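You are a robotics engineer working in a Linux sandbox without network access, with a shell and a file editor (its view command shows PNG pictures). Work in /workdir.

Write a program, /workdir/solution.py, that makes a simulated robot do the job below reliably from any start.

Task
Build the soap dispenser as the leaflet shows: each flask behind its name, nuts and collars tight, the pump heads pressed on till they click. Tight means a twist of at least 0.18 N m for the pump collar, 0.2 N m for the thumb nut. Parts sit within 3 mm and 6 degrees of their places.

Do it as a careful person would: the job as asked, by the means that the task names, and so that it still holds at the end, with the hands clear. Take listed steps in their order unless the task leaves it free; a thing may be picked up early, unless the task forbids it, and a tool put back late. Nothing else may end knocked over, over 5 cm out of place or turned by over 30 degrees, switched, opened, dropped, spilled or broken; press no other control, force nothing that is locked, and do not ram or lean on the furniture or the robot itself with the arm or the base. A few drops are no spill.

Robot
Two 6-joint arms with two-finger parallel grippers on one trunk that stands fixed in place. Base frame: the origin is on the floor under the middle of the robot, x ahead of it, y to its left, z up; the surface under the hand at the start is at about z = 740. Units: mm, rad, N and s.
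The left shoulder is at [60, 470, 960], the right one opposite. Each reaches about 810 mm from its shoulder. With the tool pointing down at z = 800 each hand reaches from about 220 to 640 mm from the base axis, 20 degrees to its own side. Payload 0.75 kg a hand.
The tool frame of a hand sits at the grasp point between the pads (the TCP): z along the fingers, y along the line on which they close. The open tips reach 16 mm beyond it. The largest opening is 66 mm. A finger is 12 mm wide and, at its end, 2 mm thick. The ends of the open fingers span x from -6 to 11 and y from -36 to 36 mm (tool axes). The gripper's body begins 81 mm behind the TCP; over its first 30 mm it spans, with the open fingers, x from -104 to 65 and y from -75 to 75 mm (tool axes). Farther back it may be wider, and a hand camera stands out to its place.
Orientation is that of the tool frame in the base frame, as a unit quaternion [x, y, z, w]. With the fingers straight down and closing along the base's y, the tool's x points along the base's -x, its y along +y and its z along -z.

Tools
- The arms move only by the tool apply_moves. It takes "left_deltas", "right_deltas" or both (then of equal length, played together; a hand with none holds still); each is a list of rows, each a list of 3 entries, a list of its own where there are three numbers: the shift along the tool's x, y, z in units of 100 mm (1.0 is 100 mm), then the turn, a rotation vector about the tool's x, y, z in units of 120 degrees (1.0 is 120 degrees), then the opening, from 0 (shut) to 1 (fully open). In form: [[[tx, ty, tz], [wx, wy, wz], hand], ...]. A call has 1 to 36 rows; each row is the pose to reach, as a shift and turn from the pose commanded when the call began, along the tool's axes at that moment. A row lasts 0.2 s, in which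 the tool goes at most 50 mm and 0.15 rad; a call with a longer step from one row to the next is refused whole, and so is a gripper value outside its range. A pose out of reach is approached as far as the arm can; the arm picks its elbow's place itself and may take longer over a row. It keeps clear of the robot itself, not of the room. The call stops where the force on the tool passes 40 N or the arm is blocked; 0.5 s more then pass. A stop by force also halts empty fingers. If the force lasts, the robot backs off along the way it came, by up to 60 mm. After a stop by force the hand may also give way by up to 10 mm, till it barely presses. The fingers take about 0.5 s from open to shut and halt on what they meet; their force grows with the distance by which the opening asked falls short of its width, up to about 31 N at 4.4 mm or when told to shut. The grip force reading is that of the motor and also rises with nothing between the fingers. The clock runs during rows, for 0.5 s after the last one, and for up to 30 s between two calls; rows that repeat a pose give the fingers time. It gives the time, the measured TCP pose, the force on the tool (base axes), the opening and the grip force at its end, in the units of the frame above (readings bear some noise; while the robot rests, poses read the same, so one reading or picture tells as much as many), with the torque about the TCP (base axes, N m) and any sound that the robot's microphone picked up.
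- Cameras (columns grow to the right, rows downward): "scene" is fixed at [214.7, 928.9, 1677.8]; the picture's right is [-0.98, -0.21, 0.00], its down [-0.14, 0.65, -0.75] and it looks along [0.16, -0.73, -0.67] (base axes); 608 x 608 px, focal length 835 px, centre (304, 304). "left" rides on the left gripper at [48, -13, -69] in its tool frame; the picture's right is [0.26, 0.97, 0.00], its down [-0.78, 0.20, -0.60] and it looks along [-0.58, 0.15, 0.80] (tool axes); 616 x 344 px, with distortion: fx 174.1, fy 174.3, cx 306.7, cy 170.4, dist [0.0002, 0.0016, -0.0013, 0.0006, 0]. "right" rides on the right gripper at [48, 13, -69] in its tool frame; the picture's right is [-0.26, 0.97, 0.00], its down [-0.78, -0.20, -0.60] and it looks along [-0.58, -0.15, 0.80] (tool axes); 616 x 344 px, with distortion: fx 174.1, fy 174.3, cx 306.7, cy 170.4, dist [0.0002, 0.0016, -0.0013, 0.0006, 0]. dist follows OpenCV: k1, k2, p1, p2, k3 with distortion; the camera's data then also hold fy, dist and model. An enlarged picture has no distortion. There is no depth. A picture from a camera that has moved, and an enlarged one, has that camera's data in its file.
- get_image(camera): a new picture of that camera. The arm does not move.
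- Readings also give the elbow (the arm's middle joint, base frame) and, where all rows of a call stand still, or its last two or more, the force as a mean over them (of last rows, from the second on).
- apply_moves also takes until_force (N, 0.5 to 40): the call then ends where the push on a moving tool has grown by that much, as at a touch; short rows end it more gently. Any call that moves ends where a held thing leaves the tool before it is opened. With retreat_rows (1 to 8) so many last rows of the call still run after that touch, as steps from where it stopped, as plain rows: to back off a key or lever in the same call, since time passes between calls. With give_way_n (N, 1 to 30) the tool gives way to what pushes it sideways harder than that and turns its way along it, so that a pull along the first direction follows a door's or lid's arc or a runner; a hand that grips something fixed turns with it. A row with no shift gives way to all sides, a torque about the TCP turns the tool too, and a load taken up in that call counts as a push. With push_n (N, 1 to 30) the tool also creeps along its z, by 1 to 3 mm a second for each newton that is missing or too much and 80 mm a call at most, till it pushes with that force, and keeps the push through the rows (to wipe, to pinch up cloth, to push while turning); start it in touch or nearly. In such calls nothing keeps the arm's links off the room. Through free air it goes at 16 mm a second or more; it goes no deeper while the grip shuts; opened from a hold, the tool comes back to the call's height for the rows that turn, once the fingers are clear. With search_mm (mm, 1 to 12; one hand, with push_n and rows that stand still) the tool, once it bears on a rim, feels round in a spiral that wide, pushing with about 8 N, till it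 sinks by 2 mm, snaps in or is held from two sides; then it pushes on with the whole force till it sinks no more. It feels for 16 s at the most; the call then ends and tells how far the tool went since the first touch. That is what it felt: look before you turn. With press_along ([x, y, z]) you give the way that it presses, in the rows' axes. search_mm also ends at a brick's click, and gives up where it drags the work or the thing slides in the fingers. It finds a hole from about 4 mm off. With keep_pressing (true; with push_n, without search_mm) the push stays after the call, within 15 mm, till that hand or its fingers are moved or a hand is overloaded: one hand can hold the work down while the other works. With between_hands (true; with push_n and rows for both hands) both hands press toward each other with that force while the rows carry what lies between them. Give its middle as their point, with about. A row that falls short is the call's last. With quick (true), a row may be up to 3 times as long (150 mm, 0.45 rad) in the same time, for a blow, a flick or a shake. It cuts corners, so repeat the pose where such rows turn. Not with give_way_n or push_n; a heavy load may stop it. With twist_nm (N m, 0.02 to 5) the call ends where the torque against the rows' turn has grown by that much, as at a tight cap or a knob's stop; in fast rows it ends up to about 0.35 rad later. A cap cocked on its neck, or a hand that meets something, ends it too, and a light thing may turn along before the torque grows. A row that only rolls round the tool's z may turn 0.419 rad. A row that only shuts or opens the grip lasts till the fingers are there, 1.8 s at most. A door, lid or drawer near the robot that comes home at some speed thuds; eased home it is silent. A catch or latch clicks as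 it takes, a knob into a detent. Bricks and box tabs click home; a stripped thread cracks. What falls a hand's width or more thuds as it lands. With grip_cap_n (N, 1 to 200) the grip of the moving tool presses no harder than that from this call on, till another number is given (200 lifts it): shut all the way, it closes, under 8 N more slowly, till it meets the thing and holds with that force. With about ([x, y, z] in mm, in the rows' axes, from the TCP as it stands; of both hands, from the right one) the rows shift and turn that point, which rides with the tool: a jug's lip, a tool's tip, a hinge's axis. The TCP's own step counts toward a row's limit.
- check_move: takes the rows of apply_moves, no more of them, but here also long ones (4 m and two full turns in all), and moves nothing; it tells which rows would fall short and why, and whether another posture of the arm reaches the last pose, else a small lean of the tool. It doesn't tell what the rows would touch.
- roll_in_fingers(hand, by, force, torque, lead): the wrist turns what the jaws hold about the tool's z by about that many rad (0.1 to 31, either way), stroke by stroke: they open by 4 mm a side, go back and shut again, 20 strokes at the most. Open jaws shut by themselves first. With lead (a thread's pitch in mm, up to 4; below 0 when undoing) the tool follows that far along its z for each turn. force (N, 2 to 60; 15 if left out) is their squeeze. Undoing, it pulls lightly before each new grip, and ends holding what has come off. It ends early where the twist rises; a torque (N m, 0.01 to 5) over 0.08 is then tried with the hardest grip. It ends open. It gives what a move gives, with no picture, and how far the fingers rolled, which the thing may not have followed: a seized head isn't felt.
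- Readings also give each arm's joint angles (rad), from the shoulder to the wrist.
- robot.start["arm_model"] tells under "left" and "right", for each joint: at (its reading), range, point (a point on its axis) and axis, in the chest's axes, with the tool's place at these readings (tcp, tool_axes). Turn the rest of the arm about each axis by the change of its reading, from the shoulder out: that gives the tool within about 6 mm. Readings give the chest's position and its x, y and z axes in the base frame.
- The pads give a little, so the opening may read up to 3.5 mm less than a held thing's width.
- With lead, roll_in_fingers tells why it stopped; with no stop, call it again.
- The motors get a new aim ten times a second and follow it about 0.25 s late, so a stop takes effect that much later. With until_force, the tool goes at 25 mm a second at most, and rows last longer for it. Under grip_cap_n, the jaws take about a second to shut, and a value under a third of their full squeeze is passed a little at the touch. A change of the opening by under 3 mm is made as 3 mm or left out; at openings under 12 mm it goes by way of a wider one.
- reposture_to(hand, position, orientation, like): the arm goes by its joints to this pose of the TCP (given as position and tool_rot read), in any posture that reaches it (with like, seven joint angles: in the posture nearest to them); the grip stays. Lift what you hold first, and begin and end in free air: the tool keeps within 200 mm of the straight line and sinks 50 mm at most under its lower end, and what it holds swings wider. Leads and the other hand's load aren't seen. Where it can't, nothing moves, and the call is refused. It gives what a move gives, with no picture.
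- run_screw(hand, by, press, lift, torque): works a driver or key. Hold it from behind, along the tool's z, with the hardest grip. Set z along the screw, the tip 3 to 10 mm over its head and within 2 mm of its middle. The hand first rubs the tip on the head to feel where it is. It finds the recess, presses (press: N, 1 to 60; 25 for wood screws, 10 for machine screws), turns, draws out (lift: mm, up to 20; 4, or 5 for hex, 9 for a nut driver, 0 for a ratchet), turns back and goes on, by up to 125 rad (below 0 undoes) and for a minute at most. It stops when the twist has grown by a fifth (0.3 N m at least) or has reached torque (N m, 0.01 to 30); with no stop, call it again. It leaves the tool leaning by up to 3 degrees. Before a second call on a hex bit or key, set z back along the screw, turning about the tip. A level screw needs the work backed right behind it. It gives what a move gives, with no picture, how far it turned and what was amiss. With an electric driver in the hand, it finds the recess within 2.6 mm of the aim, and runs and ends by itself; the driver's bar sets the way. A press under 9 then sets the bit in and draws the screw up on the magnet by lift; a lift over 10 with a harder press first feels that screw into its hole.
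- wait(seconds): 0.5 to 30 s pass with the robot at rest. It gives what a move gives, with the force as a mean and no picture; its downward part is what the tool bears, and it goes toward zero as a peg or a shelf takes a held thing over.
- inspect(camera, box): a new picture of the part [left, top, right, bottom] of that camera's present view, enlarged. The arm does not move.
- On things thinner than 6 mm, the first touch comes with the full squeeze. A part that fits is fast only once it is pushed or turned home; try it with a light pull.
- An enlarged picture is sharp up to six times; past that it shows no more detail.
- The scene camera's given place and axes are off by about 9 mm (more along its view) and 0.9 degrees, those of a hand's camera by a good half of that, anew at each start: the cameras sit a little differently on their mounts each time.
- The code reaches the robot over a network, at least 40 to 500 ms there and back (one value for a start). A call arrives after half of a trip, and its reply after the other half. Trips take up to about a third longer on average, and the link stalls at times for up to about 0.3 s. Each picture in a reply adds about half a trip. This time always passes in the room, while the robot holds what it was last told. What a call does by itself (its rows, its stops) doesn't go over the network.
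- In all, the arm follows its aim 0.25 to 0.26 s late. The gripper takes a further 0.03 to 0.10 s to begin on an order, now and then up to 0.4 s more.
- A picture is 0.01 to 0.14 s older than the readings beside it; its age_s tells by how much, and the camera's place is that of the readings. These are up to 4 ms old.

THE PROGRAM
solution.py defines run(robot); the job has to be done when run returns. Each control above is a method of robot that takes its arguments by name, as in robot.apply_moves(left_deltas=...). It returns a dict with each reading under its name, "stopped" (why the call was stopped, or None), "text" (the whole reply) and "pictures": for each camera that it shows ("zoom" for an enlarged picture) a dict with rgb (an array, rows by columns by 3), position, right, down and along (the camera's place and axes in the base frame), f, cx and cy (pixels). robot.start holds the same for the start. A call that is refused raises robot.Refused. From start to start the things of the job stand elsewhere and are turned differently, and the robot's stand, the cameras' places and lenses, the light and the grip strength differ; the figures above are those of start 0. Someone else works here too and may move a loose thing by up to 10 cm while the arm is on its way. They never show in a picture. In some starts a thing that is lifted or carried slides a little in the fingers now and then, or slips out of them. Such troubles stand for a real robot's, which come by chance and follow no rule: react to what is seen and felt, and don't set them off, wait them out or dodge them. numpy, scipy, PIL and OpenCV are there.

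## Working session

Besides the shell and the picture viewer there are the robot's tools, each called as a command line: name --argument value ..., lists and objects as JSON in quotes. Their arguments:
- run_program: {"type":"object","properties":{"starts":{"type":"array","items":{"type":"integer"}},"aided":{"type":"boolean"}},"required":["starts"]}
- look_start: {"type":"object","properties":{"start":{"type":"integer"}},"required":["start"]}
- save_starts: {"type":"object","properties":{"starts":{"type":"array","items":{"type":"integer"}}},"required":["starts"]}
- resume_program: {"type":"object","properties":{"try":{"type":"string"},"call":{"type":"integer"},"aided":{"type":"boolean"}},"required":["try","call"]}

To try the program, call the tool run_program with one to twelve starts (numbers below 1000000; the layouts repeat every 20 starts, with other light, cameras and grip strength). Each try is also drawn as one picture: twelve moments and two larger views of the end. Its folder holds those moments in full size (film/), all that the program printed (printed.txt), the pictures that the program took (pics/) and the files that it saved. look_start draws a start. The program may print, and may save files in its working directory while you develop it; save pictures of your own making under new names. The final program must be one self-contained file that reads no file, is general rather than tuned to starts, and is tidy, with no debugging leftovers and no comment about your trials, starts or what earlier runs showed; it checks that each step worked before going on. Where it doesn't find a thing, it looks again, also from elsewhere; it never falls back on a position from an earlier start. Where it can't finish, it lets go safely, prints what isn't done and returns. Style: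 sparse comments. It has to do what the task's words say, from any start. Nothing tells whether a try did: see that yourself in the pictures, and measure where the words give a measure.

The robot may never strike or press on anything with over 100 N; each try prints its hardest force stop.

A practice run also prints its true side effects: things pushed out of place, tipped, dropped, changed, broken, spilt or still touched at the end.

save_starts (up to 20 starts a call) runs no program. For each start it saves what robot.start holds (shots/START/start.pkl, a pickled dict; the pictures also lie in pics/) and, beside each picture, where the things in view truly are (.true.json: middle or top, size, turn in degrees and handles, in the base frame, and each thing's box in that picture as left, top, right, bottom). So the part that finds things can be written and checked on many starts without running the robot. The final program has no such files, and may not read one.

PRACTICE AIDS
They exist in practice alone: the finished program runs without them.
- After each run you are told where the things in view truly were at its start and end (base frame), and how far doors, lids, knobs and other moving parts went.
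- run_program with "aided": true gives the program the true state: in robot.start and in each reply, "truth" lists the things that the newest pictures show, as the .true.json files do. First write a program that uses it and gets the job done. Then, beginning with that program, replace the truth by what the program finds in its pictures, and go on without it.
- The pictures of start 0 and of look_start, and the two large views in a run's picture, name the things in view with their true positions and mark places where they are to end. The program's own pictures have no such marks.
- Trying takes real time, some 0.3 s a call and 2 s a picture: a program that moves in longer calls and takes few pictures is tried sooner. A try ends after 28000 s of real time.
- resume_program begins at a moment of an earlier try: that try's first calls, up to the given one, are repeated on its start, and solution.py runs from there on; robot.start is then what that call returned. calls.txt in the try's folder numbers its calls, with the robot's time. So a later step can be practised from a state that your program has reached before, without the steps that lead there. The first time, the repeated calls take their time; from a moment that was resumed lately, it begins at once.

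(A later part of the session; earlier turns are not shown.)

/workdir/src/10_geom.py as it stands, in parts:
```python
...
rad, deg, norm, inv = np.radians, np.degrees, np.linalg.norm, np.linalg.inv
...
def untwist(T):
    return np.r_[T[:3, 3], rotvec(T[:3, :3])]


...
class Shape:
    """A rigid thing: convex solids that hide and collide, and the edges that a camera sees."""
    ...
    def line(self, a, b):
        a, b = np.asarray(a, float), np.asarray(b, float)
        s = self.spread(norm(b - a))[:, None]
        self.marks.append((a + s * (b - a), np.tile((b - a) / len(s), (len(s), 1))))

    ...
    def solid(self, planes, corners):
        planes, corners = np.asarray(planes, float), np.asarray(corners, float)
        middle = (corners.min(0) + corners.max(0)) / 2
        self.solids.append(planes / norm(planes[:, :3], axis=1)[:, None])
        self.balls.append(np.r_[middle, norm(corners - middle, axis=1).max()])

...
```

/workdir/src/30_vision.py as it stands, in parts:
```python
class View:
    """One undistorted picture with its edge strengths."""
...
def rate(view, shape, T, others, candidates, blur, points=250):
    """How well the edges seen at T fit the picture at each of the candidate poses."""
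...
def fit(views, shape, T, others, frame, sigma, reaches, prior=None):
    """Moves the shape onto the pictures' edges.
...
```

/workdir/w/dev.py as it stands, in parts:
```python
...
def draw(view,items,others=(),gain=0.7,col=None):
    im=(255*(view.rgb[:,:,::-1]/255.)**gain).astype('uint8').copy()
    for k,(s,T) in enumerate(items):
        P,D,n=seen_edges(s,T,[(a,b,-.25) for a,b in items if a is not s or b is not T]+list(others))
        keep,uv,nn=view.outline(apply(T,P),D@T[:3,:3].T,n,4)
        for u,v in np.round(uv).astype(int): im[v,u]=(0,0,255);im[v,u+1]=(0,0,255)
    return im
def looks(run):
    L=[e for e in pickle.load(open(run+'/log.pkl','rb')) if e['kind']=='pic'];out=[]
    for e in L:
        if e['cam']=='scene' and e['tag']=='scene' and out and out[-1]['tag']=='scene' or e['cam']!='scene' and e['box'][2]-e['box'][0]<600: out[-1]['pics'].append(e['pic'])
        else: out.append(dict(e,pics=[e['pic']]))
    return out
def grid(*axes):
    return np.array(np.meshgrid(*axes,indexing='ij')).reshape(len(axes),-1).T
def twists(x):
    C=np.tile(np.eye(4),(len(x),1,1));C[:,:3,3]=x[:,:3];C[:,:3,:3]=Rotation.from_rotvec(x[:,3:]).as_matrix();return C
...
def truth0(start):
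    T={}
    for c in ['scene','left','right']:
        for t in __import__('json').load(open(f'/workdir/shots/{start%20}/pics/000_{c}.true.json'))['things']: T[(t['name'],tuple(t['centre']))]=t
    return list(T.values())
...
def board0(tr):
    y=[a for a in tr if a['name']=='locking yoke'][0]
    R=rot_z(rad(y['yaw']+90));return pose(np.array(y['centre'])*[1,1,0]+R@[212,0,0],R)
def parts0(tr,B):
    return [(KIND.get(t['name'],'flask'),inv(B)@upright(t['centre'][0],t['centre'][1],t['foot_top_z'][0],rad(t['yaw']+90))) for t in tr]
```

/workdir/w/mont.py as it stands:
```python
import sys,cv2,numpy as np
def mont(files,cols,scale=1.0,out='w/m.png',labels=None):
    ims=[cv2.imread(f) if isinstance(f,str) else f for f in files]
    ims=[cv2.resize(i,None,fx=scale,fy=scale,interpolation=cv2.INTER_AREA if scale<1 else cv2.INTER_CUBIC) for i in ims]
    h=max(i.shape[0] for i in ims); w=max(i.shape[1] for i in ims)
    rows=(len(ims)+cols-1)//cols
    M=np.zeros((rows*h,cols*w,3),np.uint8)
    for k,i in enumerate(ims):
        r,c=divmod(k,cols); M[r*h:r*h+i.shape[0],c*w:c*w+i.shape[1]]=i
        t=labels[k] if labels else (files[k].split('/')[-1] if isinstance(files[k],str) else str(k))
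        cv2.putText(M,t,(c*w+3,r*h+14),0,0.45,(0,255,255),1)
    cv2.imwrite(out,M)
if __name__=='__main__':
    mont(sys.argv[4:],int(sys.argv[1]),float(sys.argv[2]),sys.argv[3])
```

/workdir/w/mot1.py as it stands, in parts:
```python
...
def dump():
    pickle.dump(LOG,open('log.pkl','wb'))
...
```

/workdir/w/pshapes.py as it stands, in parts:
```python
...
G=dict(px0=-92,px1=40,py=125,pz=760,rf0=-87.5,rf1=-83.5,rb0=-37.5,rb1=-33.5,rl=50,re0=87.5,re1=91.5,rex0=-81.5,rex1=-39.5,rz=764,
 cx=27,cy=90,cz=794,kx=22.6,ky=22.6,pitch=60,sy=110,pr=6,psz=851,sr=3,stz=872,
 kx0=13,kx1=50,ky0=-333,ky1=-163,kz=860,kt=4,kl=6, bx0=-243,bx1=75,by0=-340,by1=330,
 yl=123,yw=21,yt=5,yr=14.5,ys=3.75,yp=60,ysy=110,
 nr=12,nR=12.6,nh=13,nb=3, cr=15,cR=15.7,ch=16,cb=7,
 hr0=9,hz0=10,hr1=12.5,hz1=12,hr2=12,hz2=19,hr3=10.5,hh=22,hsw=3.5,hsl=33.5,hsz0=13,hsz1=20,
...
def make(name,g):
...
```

View /workdir/w/m.png

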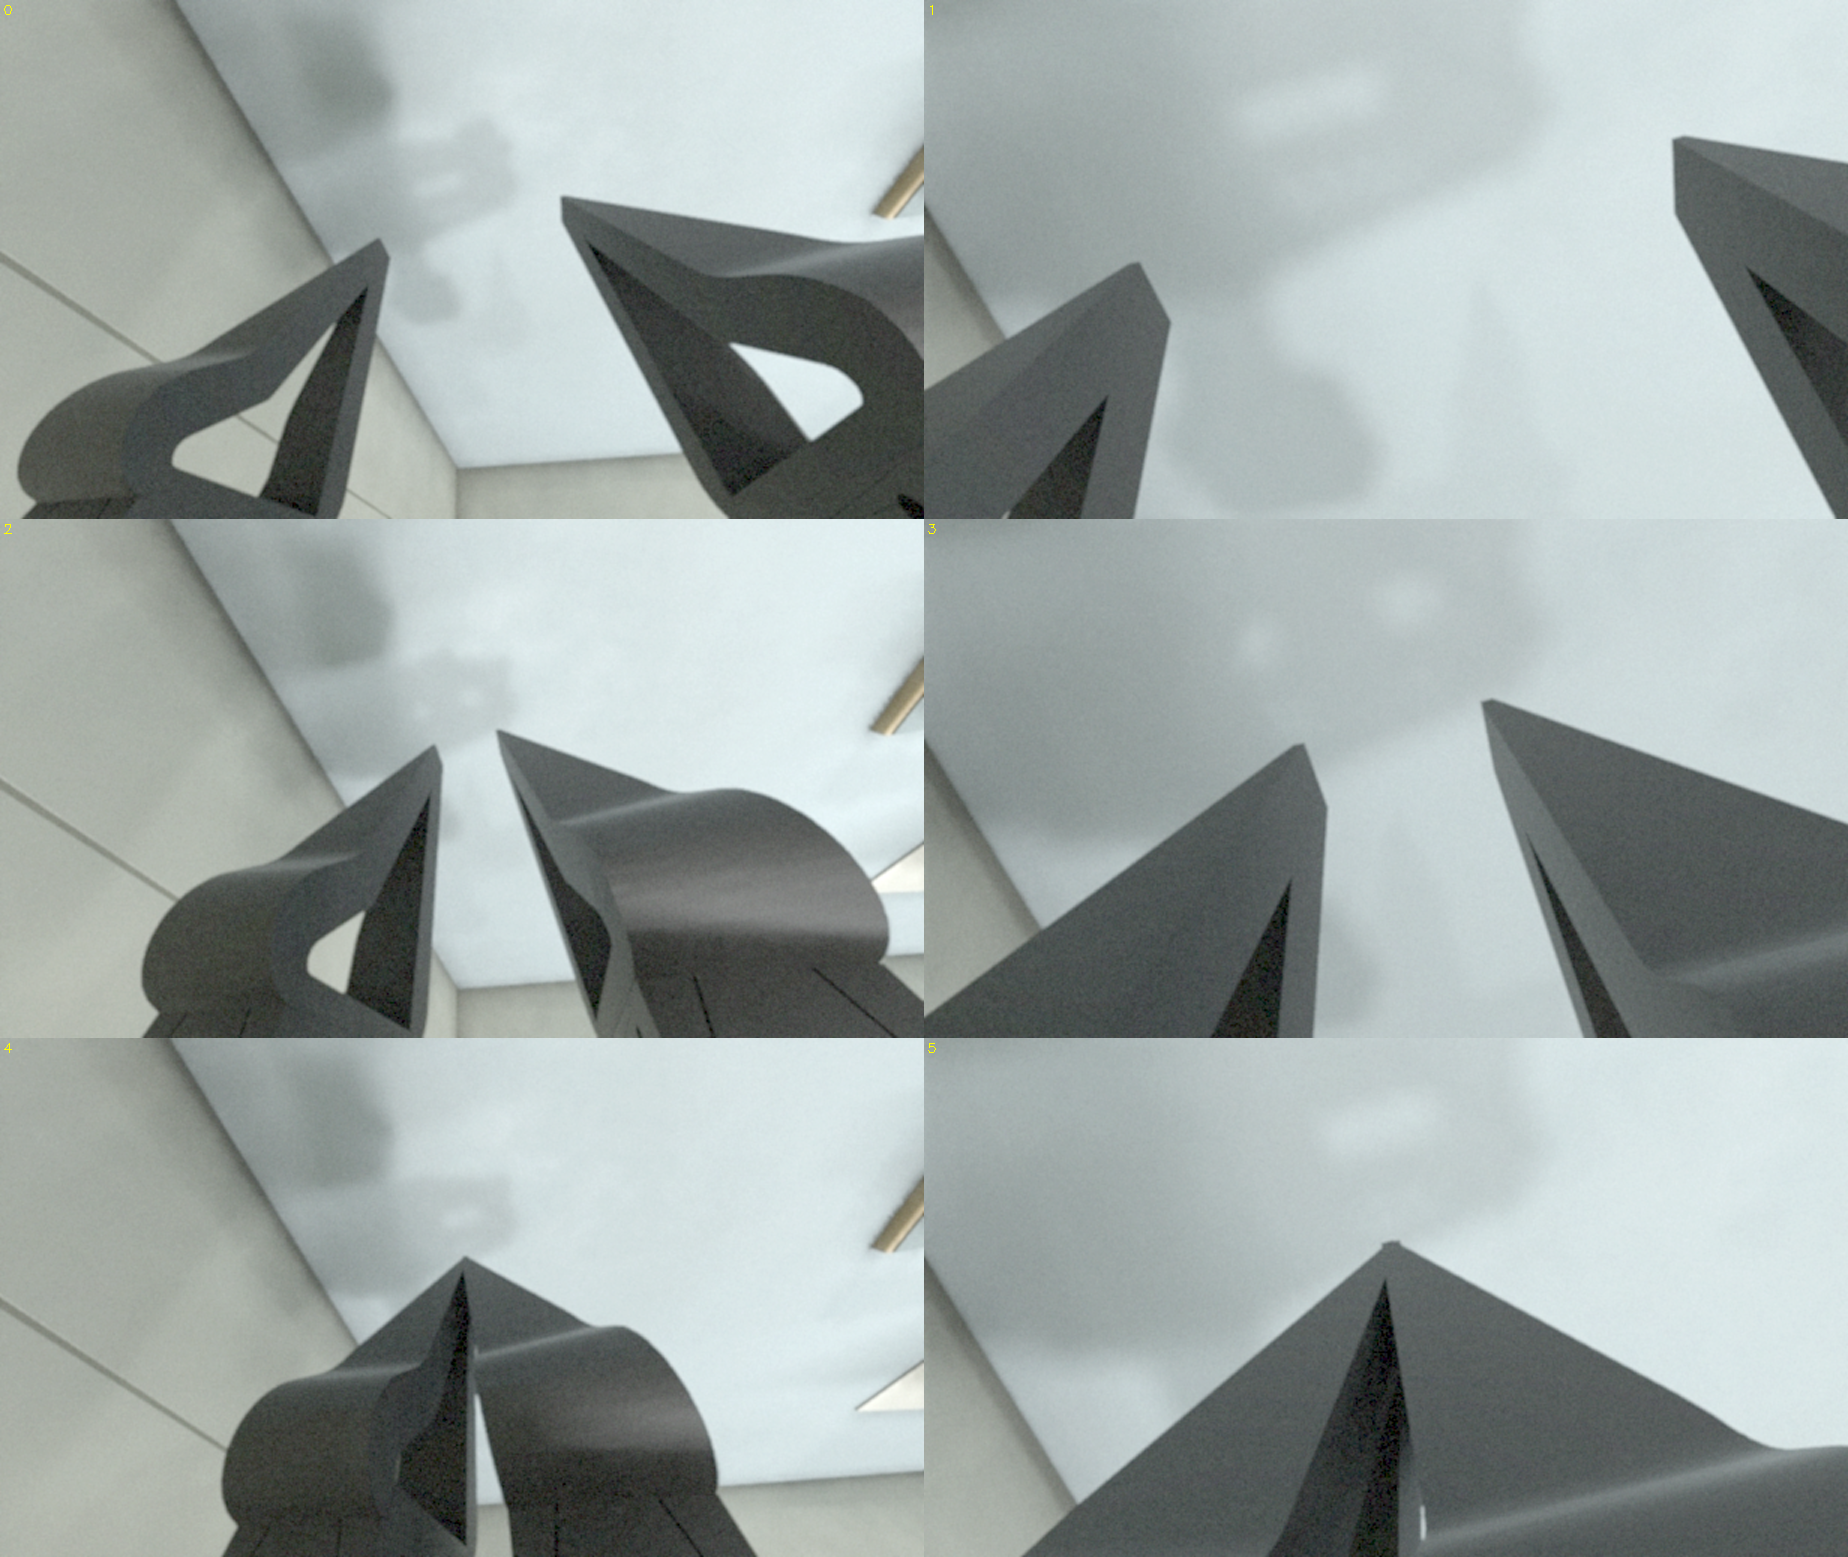

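```bash
cd /workdir; python3 - <<'E'
exec(open('w/dev.py').read())
K=looks('runs/005_start10')
F=[k for k in K if k['tag']=='fing']
V=[[View(p) for p in k['pics']] for k in F[:4]]
M=inv(F[0]['T'])@V[0][0].read;print(M)
for k in K:
    if k['tag'] in('fing','base'): print(k['side'][0],untwist(inv(k['T'])@View(k['pics'][0]).read)*[1,1,1,57.3,57.3,57.3],end='; ')
def tri(obs,s):
    A=np.zeros((3,3));b=np.zeros(3)
    for v,off,w,(x,y) in obs:
        uv=(np.array([x,y])-off+.5)/1.5-.5;d=M[:3,:3]@np.r_[(uv-v.centre)/v.f,1];d/=norm(d);o=M[:3,3]-[0,s*w/2,0]
        Q=np.eye(3)-np.outer(d,d);A+=Q;b+=Q@o
    return np.linalg.solve(A,b)
print()
Z=lambda a,b,s:tri([(V[0][1],(924,0),66,a),(V[2][1],(924,519),22,b)],s)
Wd=lambda a,b,s:tri([(V[0][0],(0,0),66,a),(V[2][0],(0,519),22,b)],s)
print('tipA',Z((1140,262),(1304,743),-1),Z((1672,139),(1481,702),1))
print('tipO',Z((1684,136),(1492,699),1))
print('tipB',Z((1171,322),(1327,807),-1),Z((1675,213),(1494,770),1))
print('apex',Z((1107,394),(1292,876),-1),Z((1745,265),(1531,838),1))
print('farbot',Wd((345,497),(426,1015),-1),Wd((712,490),(590,1010),1))
print('holefar',Wd((321,514),(410,1030),-1),Wd((733,495),(597,1015),1))
print('holenear',Wd((172,462),(307,965),-1))
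print('knee',Wd((245,355),(350,858),-1),Wd((712,276),(555,825),1),Wd((835,241),(675,792),1),Wd((165,365),(262,865),-1))
print('bulge',Wd((18,470),(142,975),-1),Wd((122,470),(272,972),-1),Wd((38,502),(160,1010),-1))
E
```

```text
[[ -0.26  -0.78  -0.58  47.52]
 [  0.97  -0.2   -0.15  12.24]
 [  0.    -0.6    0.8  -71.5 ]
 [  0.     0.     0.     1.  ]]
r [ 47.06  12.07 -71.2  -25.76 -33.26 100.85]; r [ 47.55  12.38 -71.3  -25.75 -33.31 100.8 ]; r [ 47.42  12.5  -71.31 -25.73 -33.31 100.86]; r [ 47.23  12.35 -71.26 -25.74 -33.29 100.77]; r [ 47.28  11.98 -71.36 -25.81 -33.38 100.87]; r [ 47.41  12.5  -71.92 -25.89 -33.38 101.08]; r [ 47.42  12.66 -71.12 -25.76 -33.43 100.83]; r [ 47.52  12.24 -71.5  -25.64 -33.36 100.76]; r [ 47.52  12.13 -71.45 -25.72 -33.19 100.82]; r [ 47.31  12.14 -71.56 -25.66 -33.22 100.83]; r [ 47.32  12.54 -71.54 -25.62 -33.24 100.81]; l [ 49.04 -14.   -68.66 -31.19 -23.9   72.46]; l [ 49.06 -13.91 -68.54 -31.27 -23.83  72.51]; l [ 48.96 -14.28 -68.2  -31.14 -24.08  72.34]; l [ 49.19 -13.66 -68.62 -31.22 -24.02  72.42]; l [ 49.34 -13.68 -68.87 -31.1  -23.9   72.42]; l [ 49.43 -14.12 -68.78 -31.19 -23.85  72.48]; l [ 49.44 -13.63 -68.64 -31.12 -23.94  72.48]; l [ 49.21 -13.85 -68.51 -31.15 -23.88  72.48]; l [ 49.26 -13.65 -68.41 -31.23 -23.94  72.42]; l [ 49.13 -13.65 -68.51 -31.17 -23.85  72.45]; l [ 49.13 -13.65 -68.51 -31.19 -23.87  72.44]; 
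tipA [ 3.21  1.77 12.69] [ 3.54  1.91 11.84]
tipO [ 3.6   3.23 11.82]
tipB [-6.62  1.72 12.59] [-6.02  1.78 11.5 ]
apex [-2.37  0.11 -5.93] [-3.84  3.98 -5.24]
farbot [-31.9   -6.46 -54.55] [-28.18   8.71 -57.26]
holefar [-25.74  -7.57 -58.37] [-22.25   9.09 -59.15]
holenear [ 13.4   -6.61 -58.73]
knee [ 14.48  -5.74 -42.8 ] [ 14.38   7.49 -43.19] [ 12.23  27.54 -38.81] [ 16.52 -22.07 -43.14]
bulge [ 19.05 -25.84 -59.89] [ 18.34  -6.65 -60.89] [ 13.86 -26.29 -62.22]
```

```bash
cd /workdir; cat >> w/pshapes.py <<'E'
from scipy.spatial import ConvexHull
GF=dict(ax=5.5,bx=-4.3,oy=1.4,k=0.11,fx=-27,ox=16,oyy=25,apx=-1,apz=-1.5,hfx=-21.5,hnx=8,nx=16.5)
def hull(s,pts):
    e=np.unique(ConvexHull(pts).equations.round(6),axis=0); s.solid(np.c_[e[:,:3],-e[:,3]],pts)
def fingers(width,g=GF):
    g=type('g',(),g);s=Shape(.8)
    for m in (-1,1):
        I=lambda x,z:np.array([x,m*(width/2+g.k*(16-z)),z]);O=lambda x,y,z:np.array([x,m*(width/2+y),z])
        A,B,tO,Fb,Ok,N=I(g.ax,16),I(g.bx,16),O(g.ax,g.oy,16),I(g.fx,-52),O(g.ox,g.oyy,-37),I(g.nx,-39)
        hull(s,[A,B,tO,O(g.bx,g.oy,16),Fb,O(g.fx,g.oyy,-52),Ok,N,I(10,-60),O(10,g.oyy+1,-60)])
        hull(s,[f(x,z) for x,z in [(17,-39),(22,-50),(22,-58),(16,-68),(16,-85),(-25,-85),(-28,-55)] for f in (I,lambda x,z:O(x,27,z))])
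        s.line(A,B);s.line(B,B+(Fb-B)*.92);s.line(tO,tO+(Ok-tO)*.9)
        s.line(A,A+(N-A)*.9)
        s.line(I(g.apx,g.apz),I(g.hfx,-52));s.line(I(g.apx,g.apz),I(g.hnx,-35))
    return s
E
cat > w/loc0.py <<'E'
exec(open('w/dev.py').read())
import json
if os.path.exists('w/G.json'): G.update(json.load(open('w/G.json')))
SH={n:make(n,G) for n in 'base rack board yoke nut collar head insert flask tray'.split()}
FING=fingers(66)
def world(parts):
    "everything as one shape list"
    return [(SH['base'],np.eye(4)),(SH['rack'],np.eye(4))]+[(SH[n],T) for n,T in parts]
out={}
for st in (2,5,10):
    K=looks(f'runs/005_start{st}');tr=truth0(st);B=board0(tr);parts=parts0(tr,B)
    ims=[];lab=[]
    for i,k in enumerate(K):
        if k['tag'] not in('base',): continue
        t=time.time()
        V=[View(p) for p in k['pics']];T=inv(V[0].read)@B
        occ=[(FING,inv(V[0].read)@k['T'],2.5)]
        oth=occ+[(SH[n],T@P,0) for n,P in parts]
        C=twists(np.c_[np.zeros((13**3,3)),rad(grid(*[np.arange(-6,7.)]*3))])@T
        sc=rate(V[0],SH['base'],T,oth,C,2.0)
        best=None
        for j in np.argsort(-sc)[:4]:
            f=fit(V,SH['base'],C[j],occ+[(SH[n],C[j]@P,0) for n,P in parts],np.eye(4),[15,15,15,.05,.05,.05],[5,4,3,2,1.2,.7,.5])
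            if best is None or f.share>best.share: best=f
        f=best;out[st,i]=f.T
        e=untwist(inv(V[0].read)@B@inv(f.T))
        print(st,i,k['side'][0],'%.2f %.2f'%(sc.max(),f.share),f.count,e[:3],deg(e[3:]),np.sqrt(np.diag(f.cov))[:3],'%.1f'%(time.time()-t))
        ims.append(draw(V[0],[(s,f.T@P) for s,P in world(parts)],occ));lab.append(f'{st}:{i}')
    mont(ims,3,1,f'w/m{st}.png',lab)
pickle.dump(out,open('w/loc0.pkl','wb'))
E
python3 w/loc0.py
```

```text
2 1 r 0.33 0.69 713 [-13.37  -1.02  17.32] [ 3.52 -0.32 -0.09] [0.33 0.3  0.21] 0.5
2 2 r 0.22 0.52 252 [ 1.44 -7.86 -2.22] [-3.56 -4.24 -4.7 ] [0.68 0.58 0.39] 0.4
2 3 r 0.30 0.66 648 [-15.67  -3.28  13.77] [3.4  1.3  1.41] [0.2  0.21 0.18] 0.4
2 4 r 0.30 0.72 928 [-5.16  2.19 18.66] [ 1.83 -2.   -1.52] [0.23 0.32 0.28] 0.5
2 5 r 0.36 0.63 927 [-19.45   2.48  12.63] [4.06 1.02 1.56] [0.5  0.33 0.14] 0.5
2 6 r 0.39 0.76 1020 [-4.31  5.47 11.3 ] [ 2.33 -2.71 -0.8 ] [0.57 0.69 0.28] 0.4
2 7 r 0.43 0.71 847 [-15.56   1.51   5.7 ] [3.39 0.92 1.24] [0.67 0.61 0.29] 0.4
2 23 l 0.41 0.68 706 [ 3.97 -0.73  1.48] [-0.06  1.14  0.98] [0.4  0.32 0.23] 0.4
2 24 l 0.39 0.64 300 [-0.43 -4.57 -2.42] [-1.46 -0.62  0.31] [0.5  0.33 0.2 ] 0.4
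2 25 l 0.34 0.64 621 [ 7.49 -4.51  0.99] [0.8  0.72 0.35] [0.28 0.27 0.21] 0.4
2 26 l 0.39 0.72 940 [-0.69 -3.3  -1.78] [-2.3   0.77  0.37] [0.31 0.39 0.31] 0.5
2 27 l 0.44 0.59 890 [6.   2.27 0.67] [1.07 2.16 0.52] [0.48 0.34 0.17] 0.5
2 28 l 0.41 0.84 990 [-2.42  0.25 -1.51] [-1.85  3.12  0.01] [0.83 0.83 0.3 ] 0.5
2 29 l 0.43 0.64 794 [ 4.6   2.78 -4.65] [1.58 2.7  0.25] [0.58 0.67 0.32] 0.5
5 1 r 0.31 0.70 648 [-1.24 -3.53 13.96] [-0.68 -0.39  0.17] [0.51 0.37 0.26] 0.5
5 2 r 0.26 0.51 211 [17.54 11.    6.01] [ 1.19 -3.2  -1.9 ] [1.47 0.66 0.24] 0.4
5 3 r 0.33 0.66 569 [-3.   -5.22 12.11] [ 0.12 -0.35  0.34] [0.28 0.28 0.22] 0.4
5 4 r 0.30 0.41 560 [-0.79 -1.7   6.6 ] [-2.19  0.05  0.68] [0.4  0.42 0.39] 0.5
5 5 r 0.35 0.64 899 [-0.8   1.11 10.8 ] [ 0.58 -1.53  0.6 ] [0.5  0.35 0.19] 0.5
5 6 r 0.37 0.78 1050 [ 9.06 -2.65 13.27] [-1.85 -2.37  0.92] [0.77 0.75 0.27] 0.5
5 7 r 0.40 0.64 777 [ 0.68 -0.45  9.91] [ 0.73 -1.91  0.5 ] [0.62 0.64 0.28] 0.5
5 23 l 0.26 0.65 523 [ 0.21 -5.64 13.6 ] [-2.25 -0.37  1.56] [0.51 0.37 0.27] 0.5
5 24 l 0.25 0.48 199 [-19.46   0.34  -5.56] [-2.7  -2.39  0.29] [1.2  0.61 0.28] 0.4
5 25 l 0.29 0.63 476 [-3.31  1.97  7.02] [-0.81  1.12  3.38] [0.38 0.39 0.29] 0.4
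5 26 l 0.25 0.49 644 [ -7.23 -11.11  -2.75] [-6.05 -0.96  0.78] [0.35 0.37 0.33] 0.5
5 27 l 0.35 0.56 831 [-3.55  4.33  2.46] [-0.9   2.5   2.52] [0.56 0.53 0.28] 0.5
5 28 l 0.36 0.85 1000 [-10.71  -4.25  10.64] [-3.52  2.63  0.98] [0.78 0.77 0.27] 0.5
5 29 l 0.43 0.64 842 [ 0.71  2.66 10.75] [0.09 2.89 2.09] [0.46 0.66 0.28] 0.5
10 1 r 0.36 0.66 664 [-9.01 -4.36 10.26] [ 1.27  1.01 -2.62] [0.4  0.34 0.24] 0.4
10 2 r 0.31 0.49 276 [-2.67 -1.29  4.49] [ 0.83 -0.62 -3.85] [0.71 0.37 0.2 ] 0.4
10 3 r 0.32 0.64 613 [-12.28  -6.97   7.87] [ 1.06  1.85 -2.  ] [0.22 0.23 0.18] 0.4
10 4 r 0.38 0.71 932 [-2.62 -6.99  8.26] [-0.53  0.43 -3.15] [0.26 0.36 0.29] 0.5
10 5 r 0.38 0.55 829 [-16.6   -0.48   7.7 ] [ 1.96  2.08 -1.53] [0.45 0.34 0.15] 0.5
10 6 r 0.41 0.76 1060 [-1.02 -1.94  4.77] [ 0.22 -0.61 -2.87] [0.63 0.74 0.28] 0.5
10 7 r 0.42 0.68 824 [-11.69  -2.78   1.76] [ 1.23  1.11 -2.26] [0.72 0.66 0.31] 0.4
10 23 l 0.28 0.68 740 [ 7.69 -1.29 -6.36] [-1.55  0.81 -2.22] [0.35 0.31 0.24] 0.5
10 24 l 0.31 0.68 411 [ 4.59 -5.11 -8.  ] [-0.23  0.32 -2.43] [0.4  0.26 0.17] 0.4
10 25 l 0.28 0.69 651 [12.99 -5.28 -7.58] [-2.3   1.6  -1.98] [0.25 0.25 0.21] 0.5
10 26 l 0.37 0.73 990 [ 2.99 -3.41 -6.09] [-0.18 -0.23 -2.57] [0.3  0.37 0.29] 0.5
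10 27 l 0.38 0.68 1017 [ 9.6   0.54 -7.67] [-1.66  0.56 -2.3 ] [0.44 0.35 0.16] 0.5
10 28 l 0.37 0.67 945 [ 5.51 -4.94 -2.83] [-1.38 -1.5  -2.17] [0.83 0.84 0.36] 0.4
10 29 l 0.43 0.64 760 [  4.03  -3.71 -11.6 ] [-2.31  1.03 -1.72] [0.6  0.74 0.31] 0.5
```

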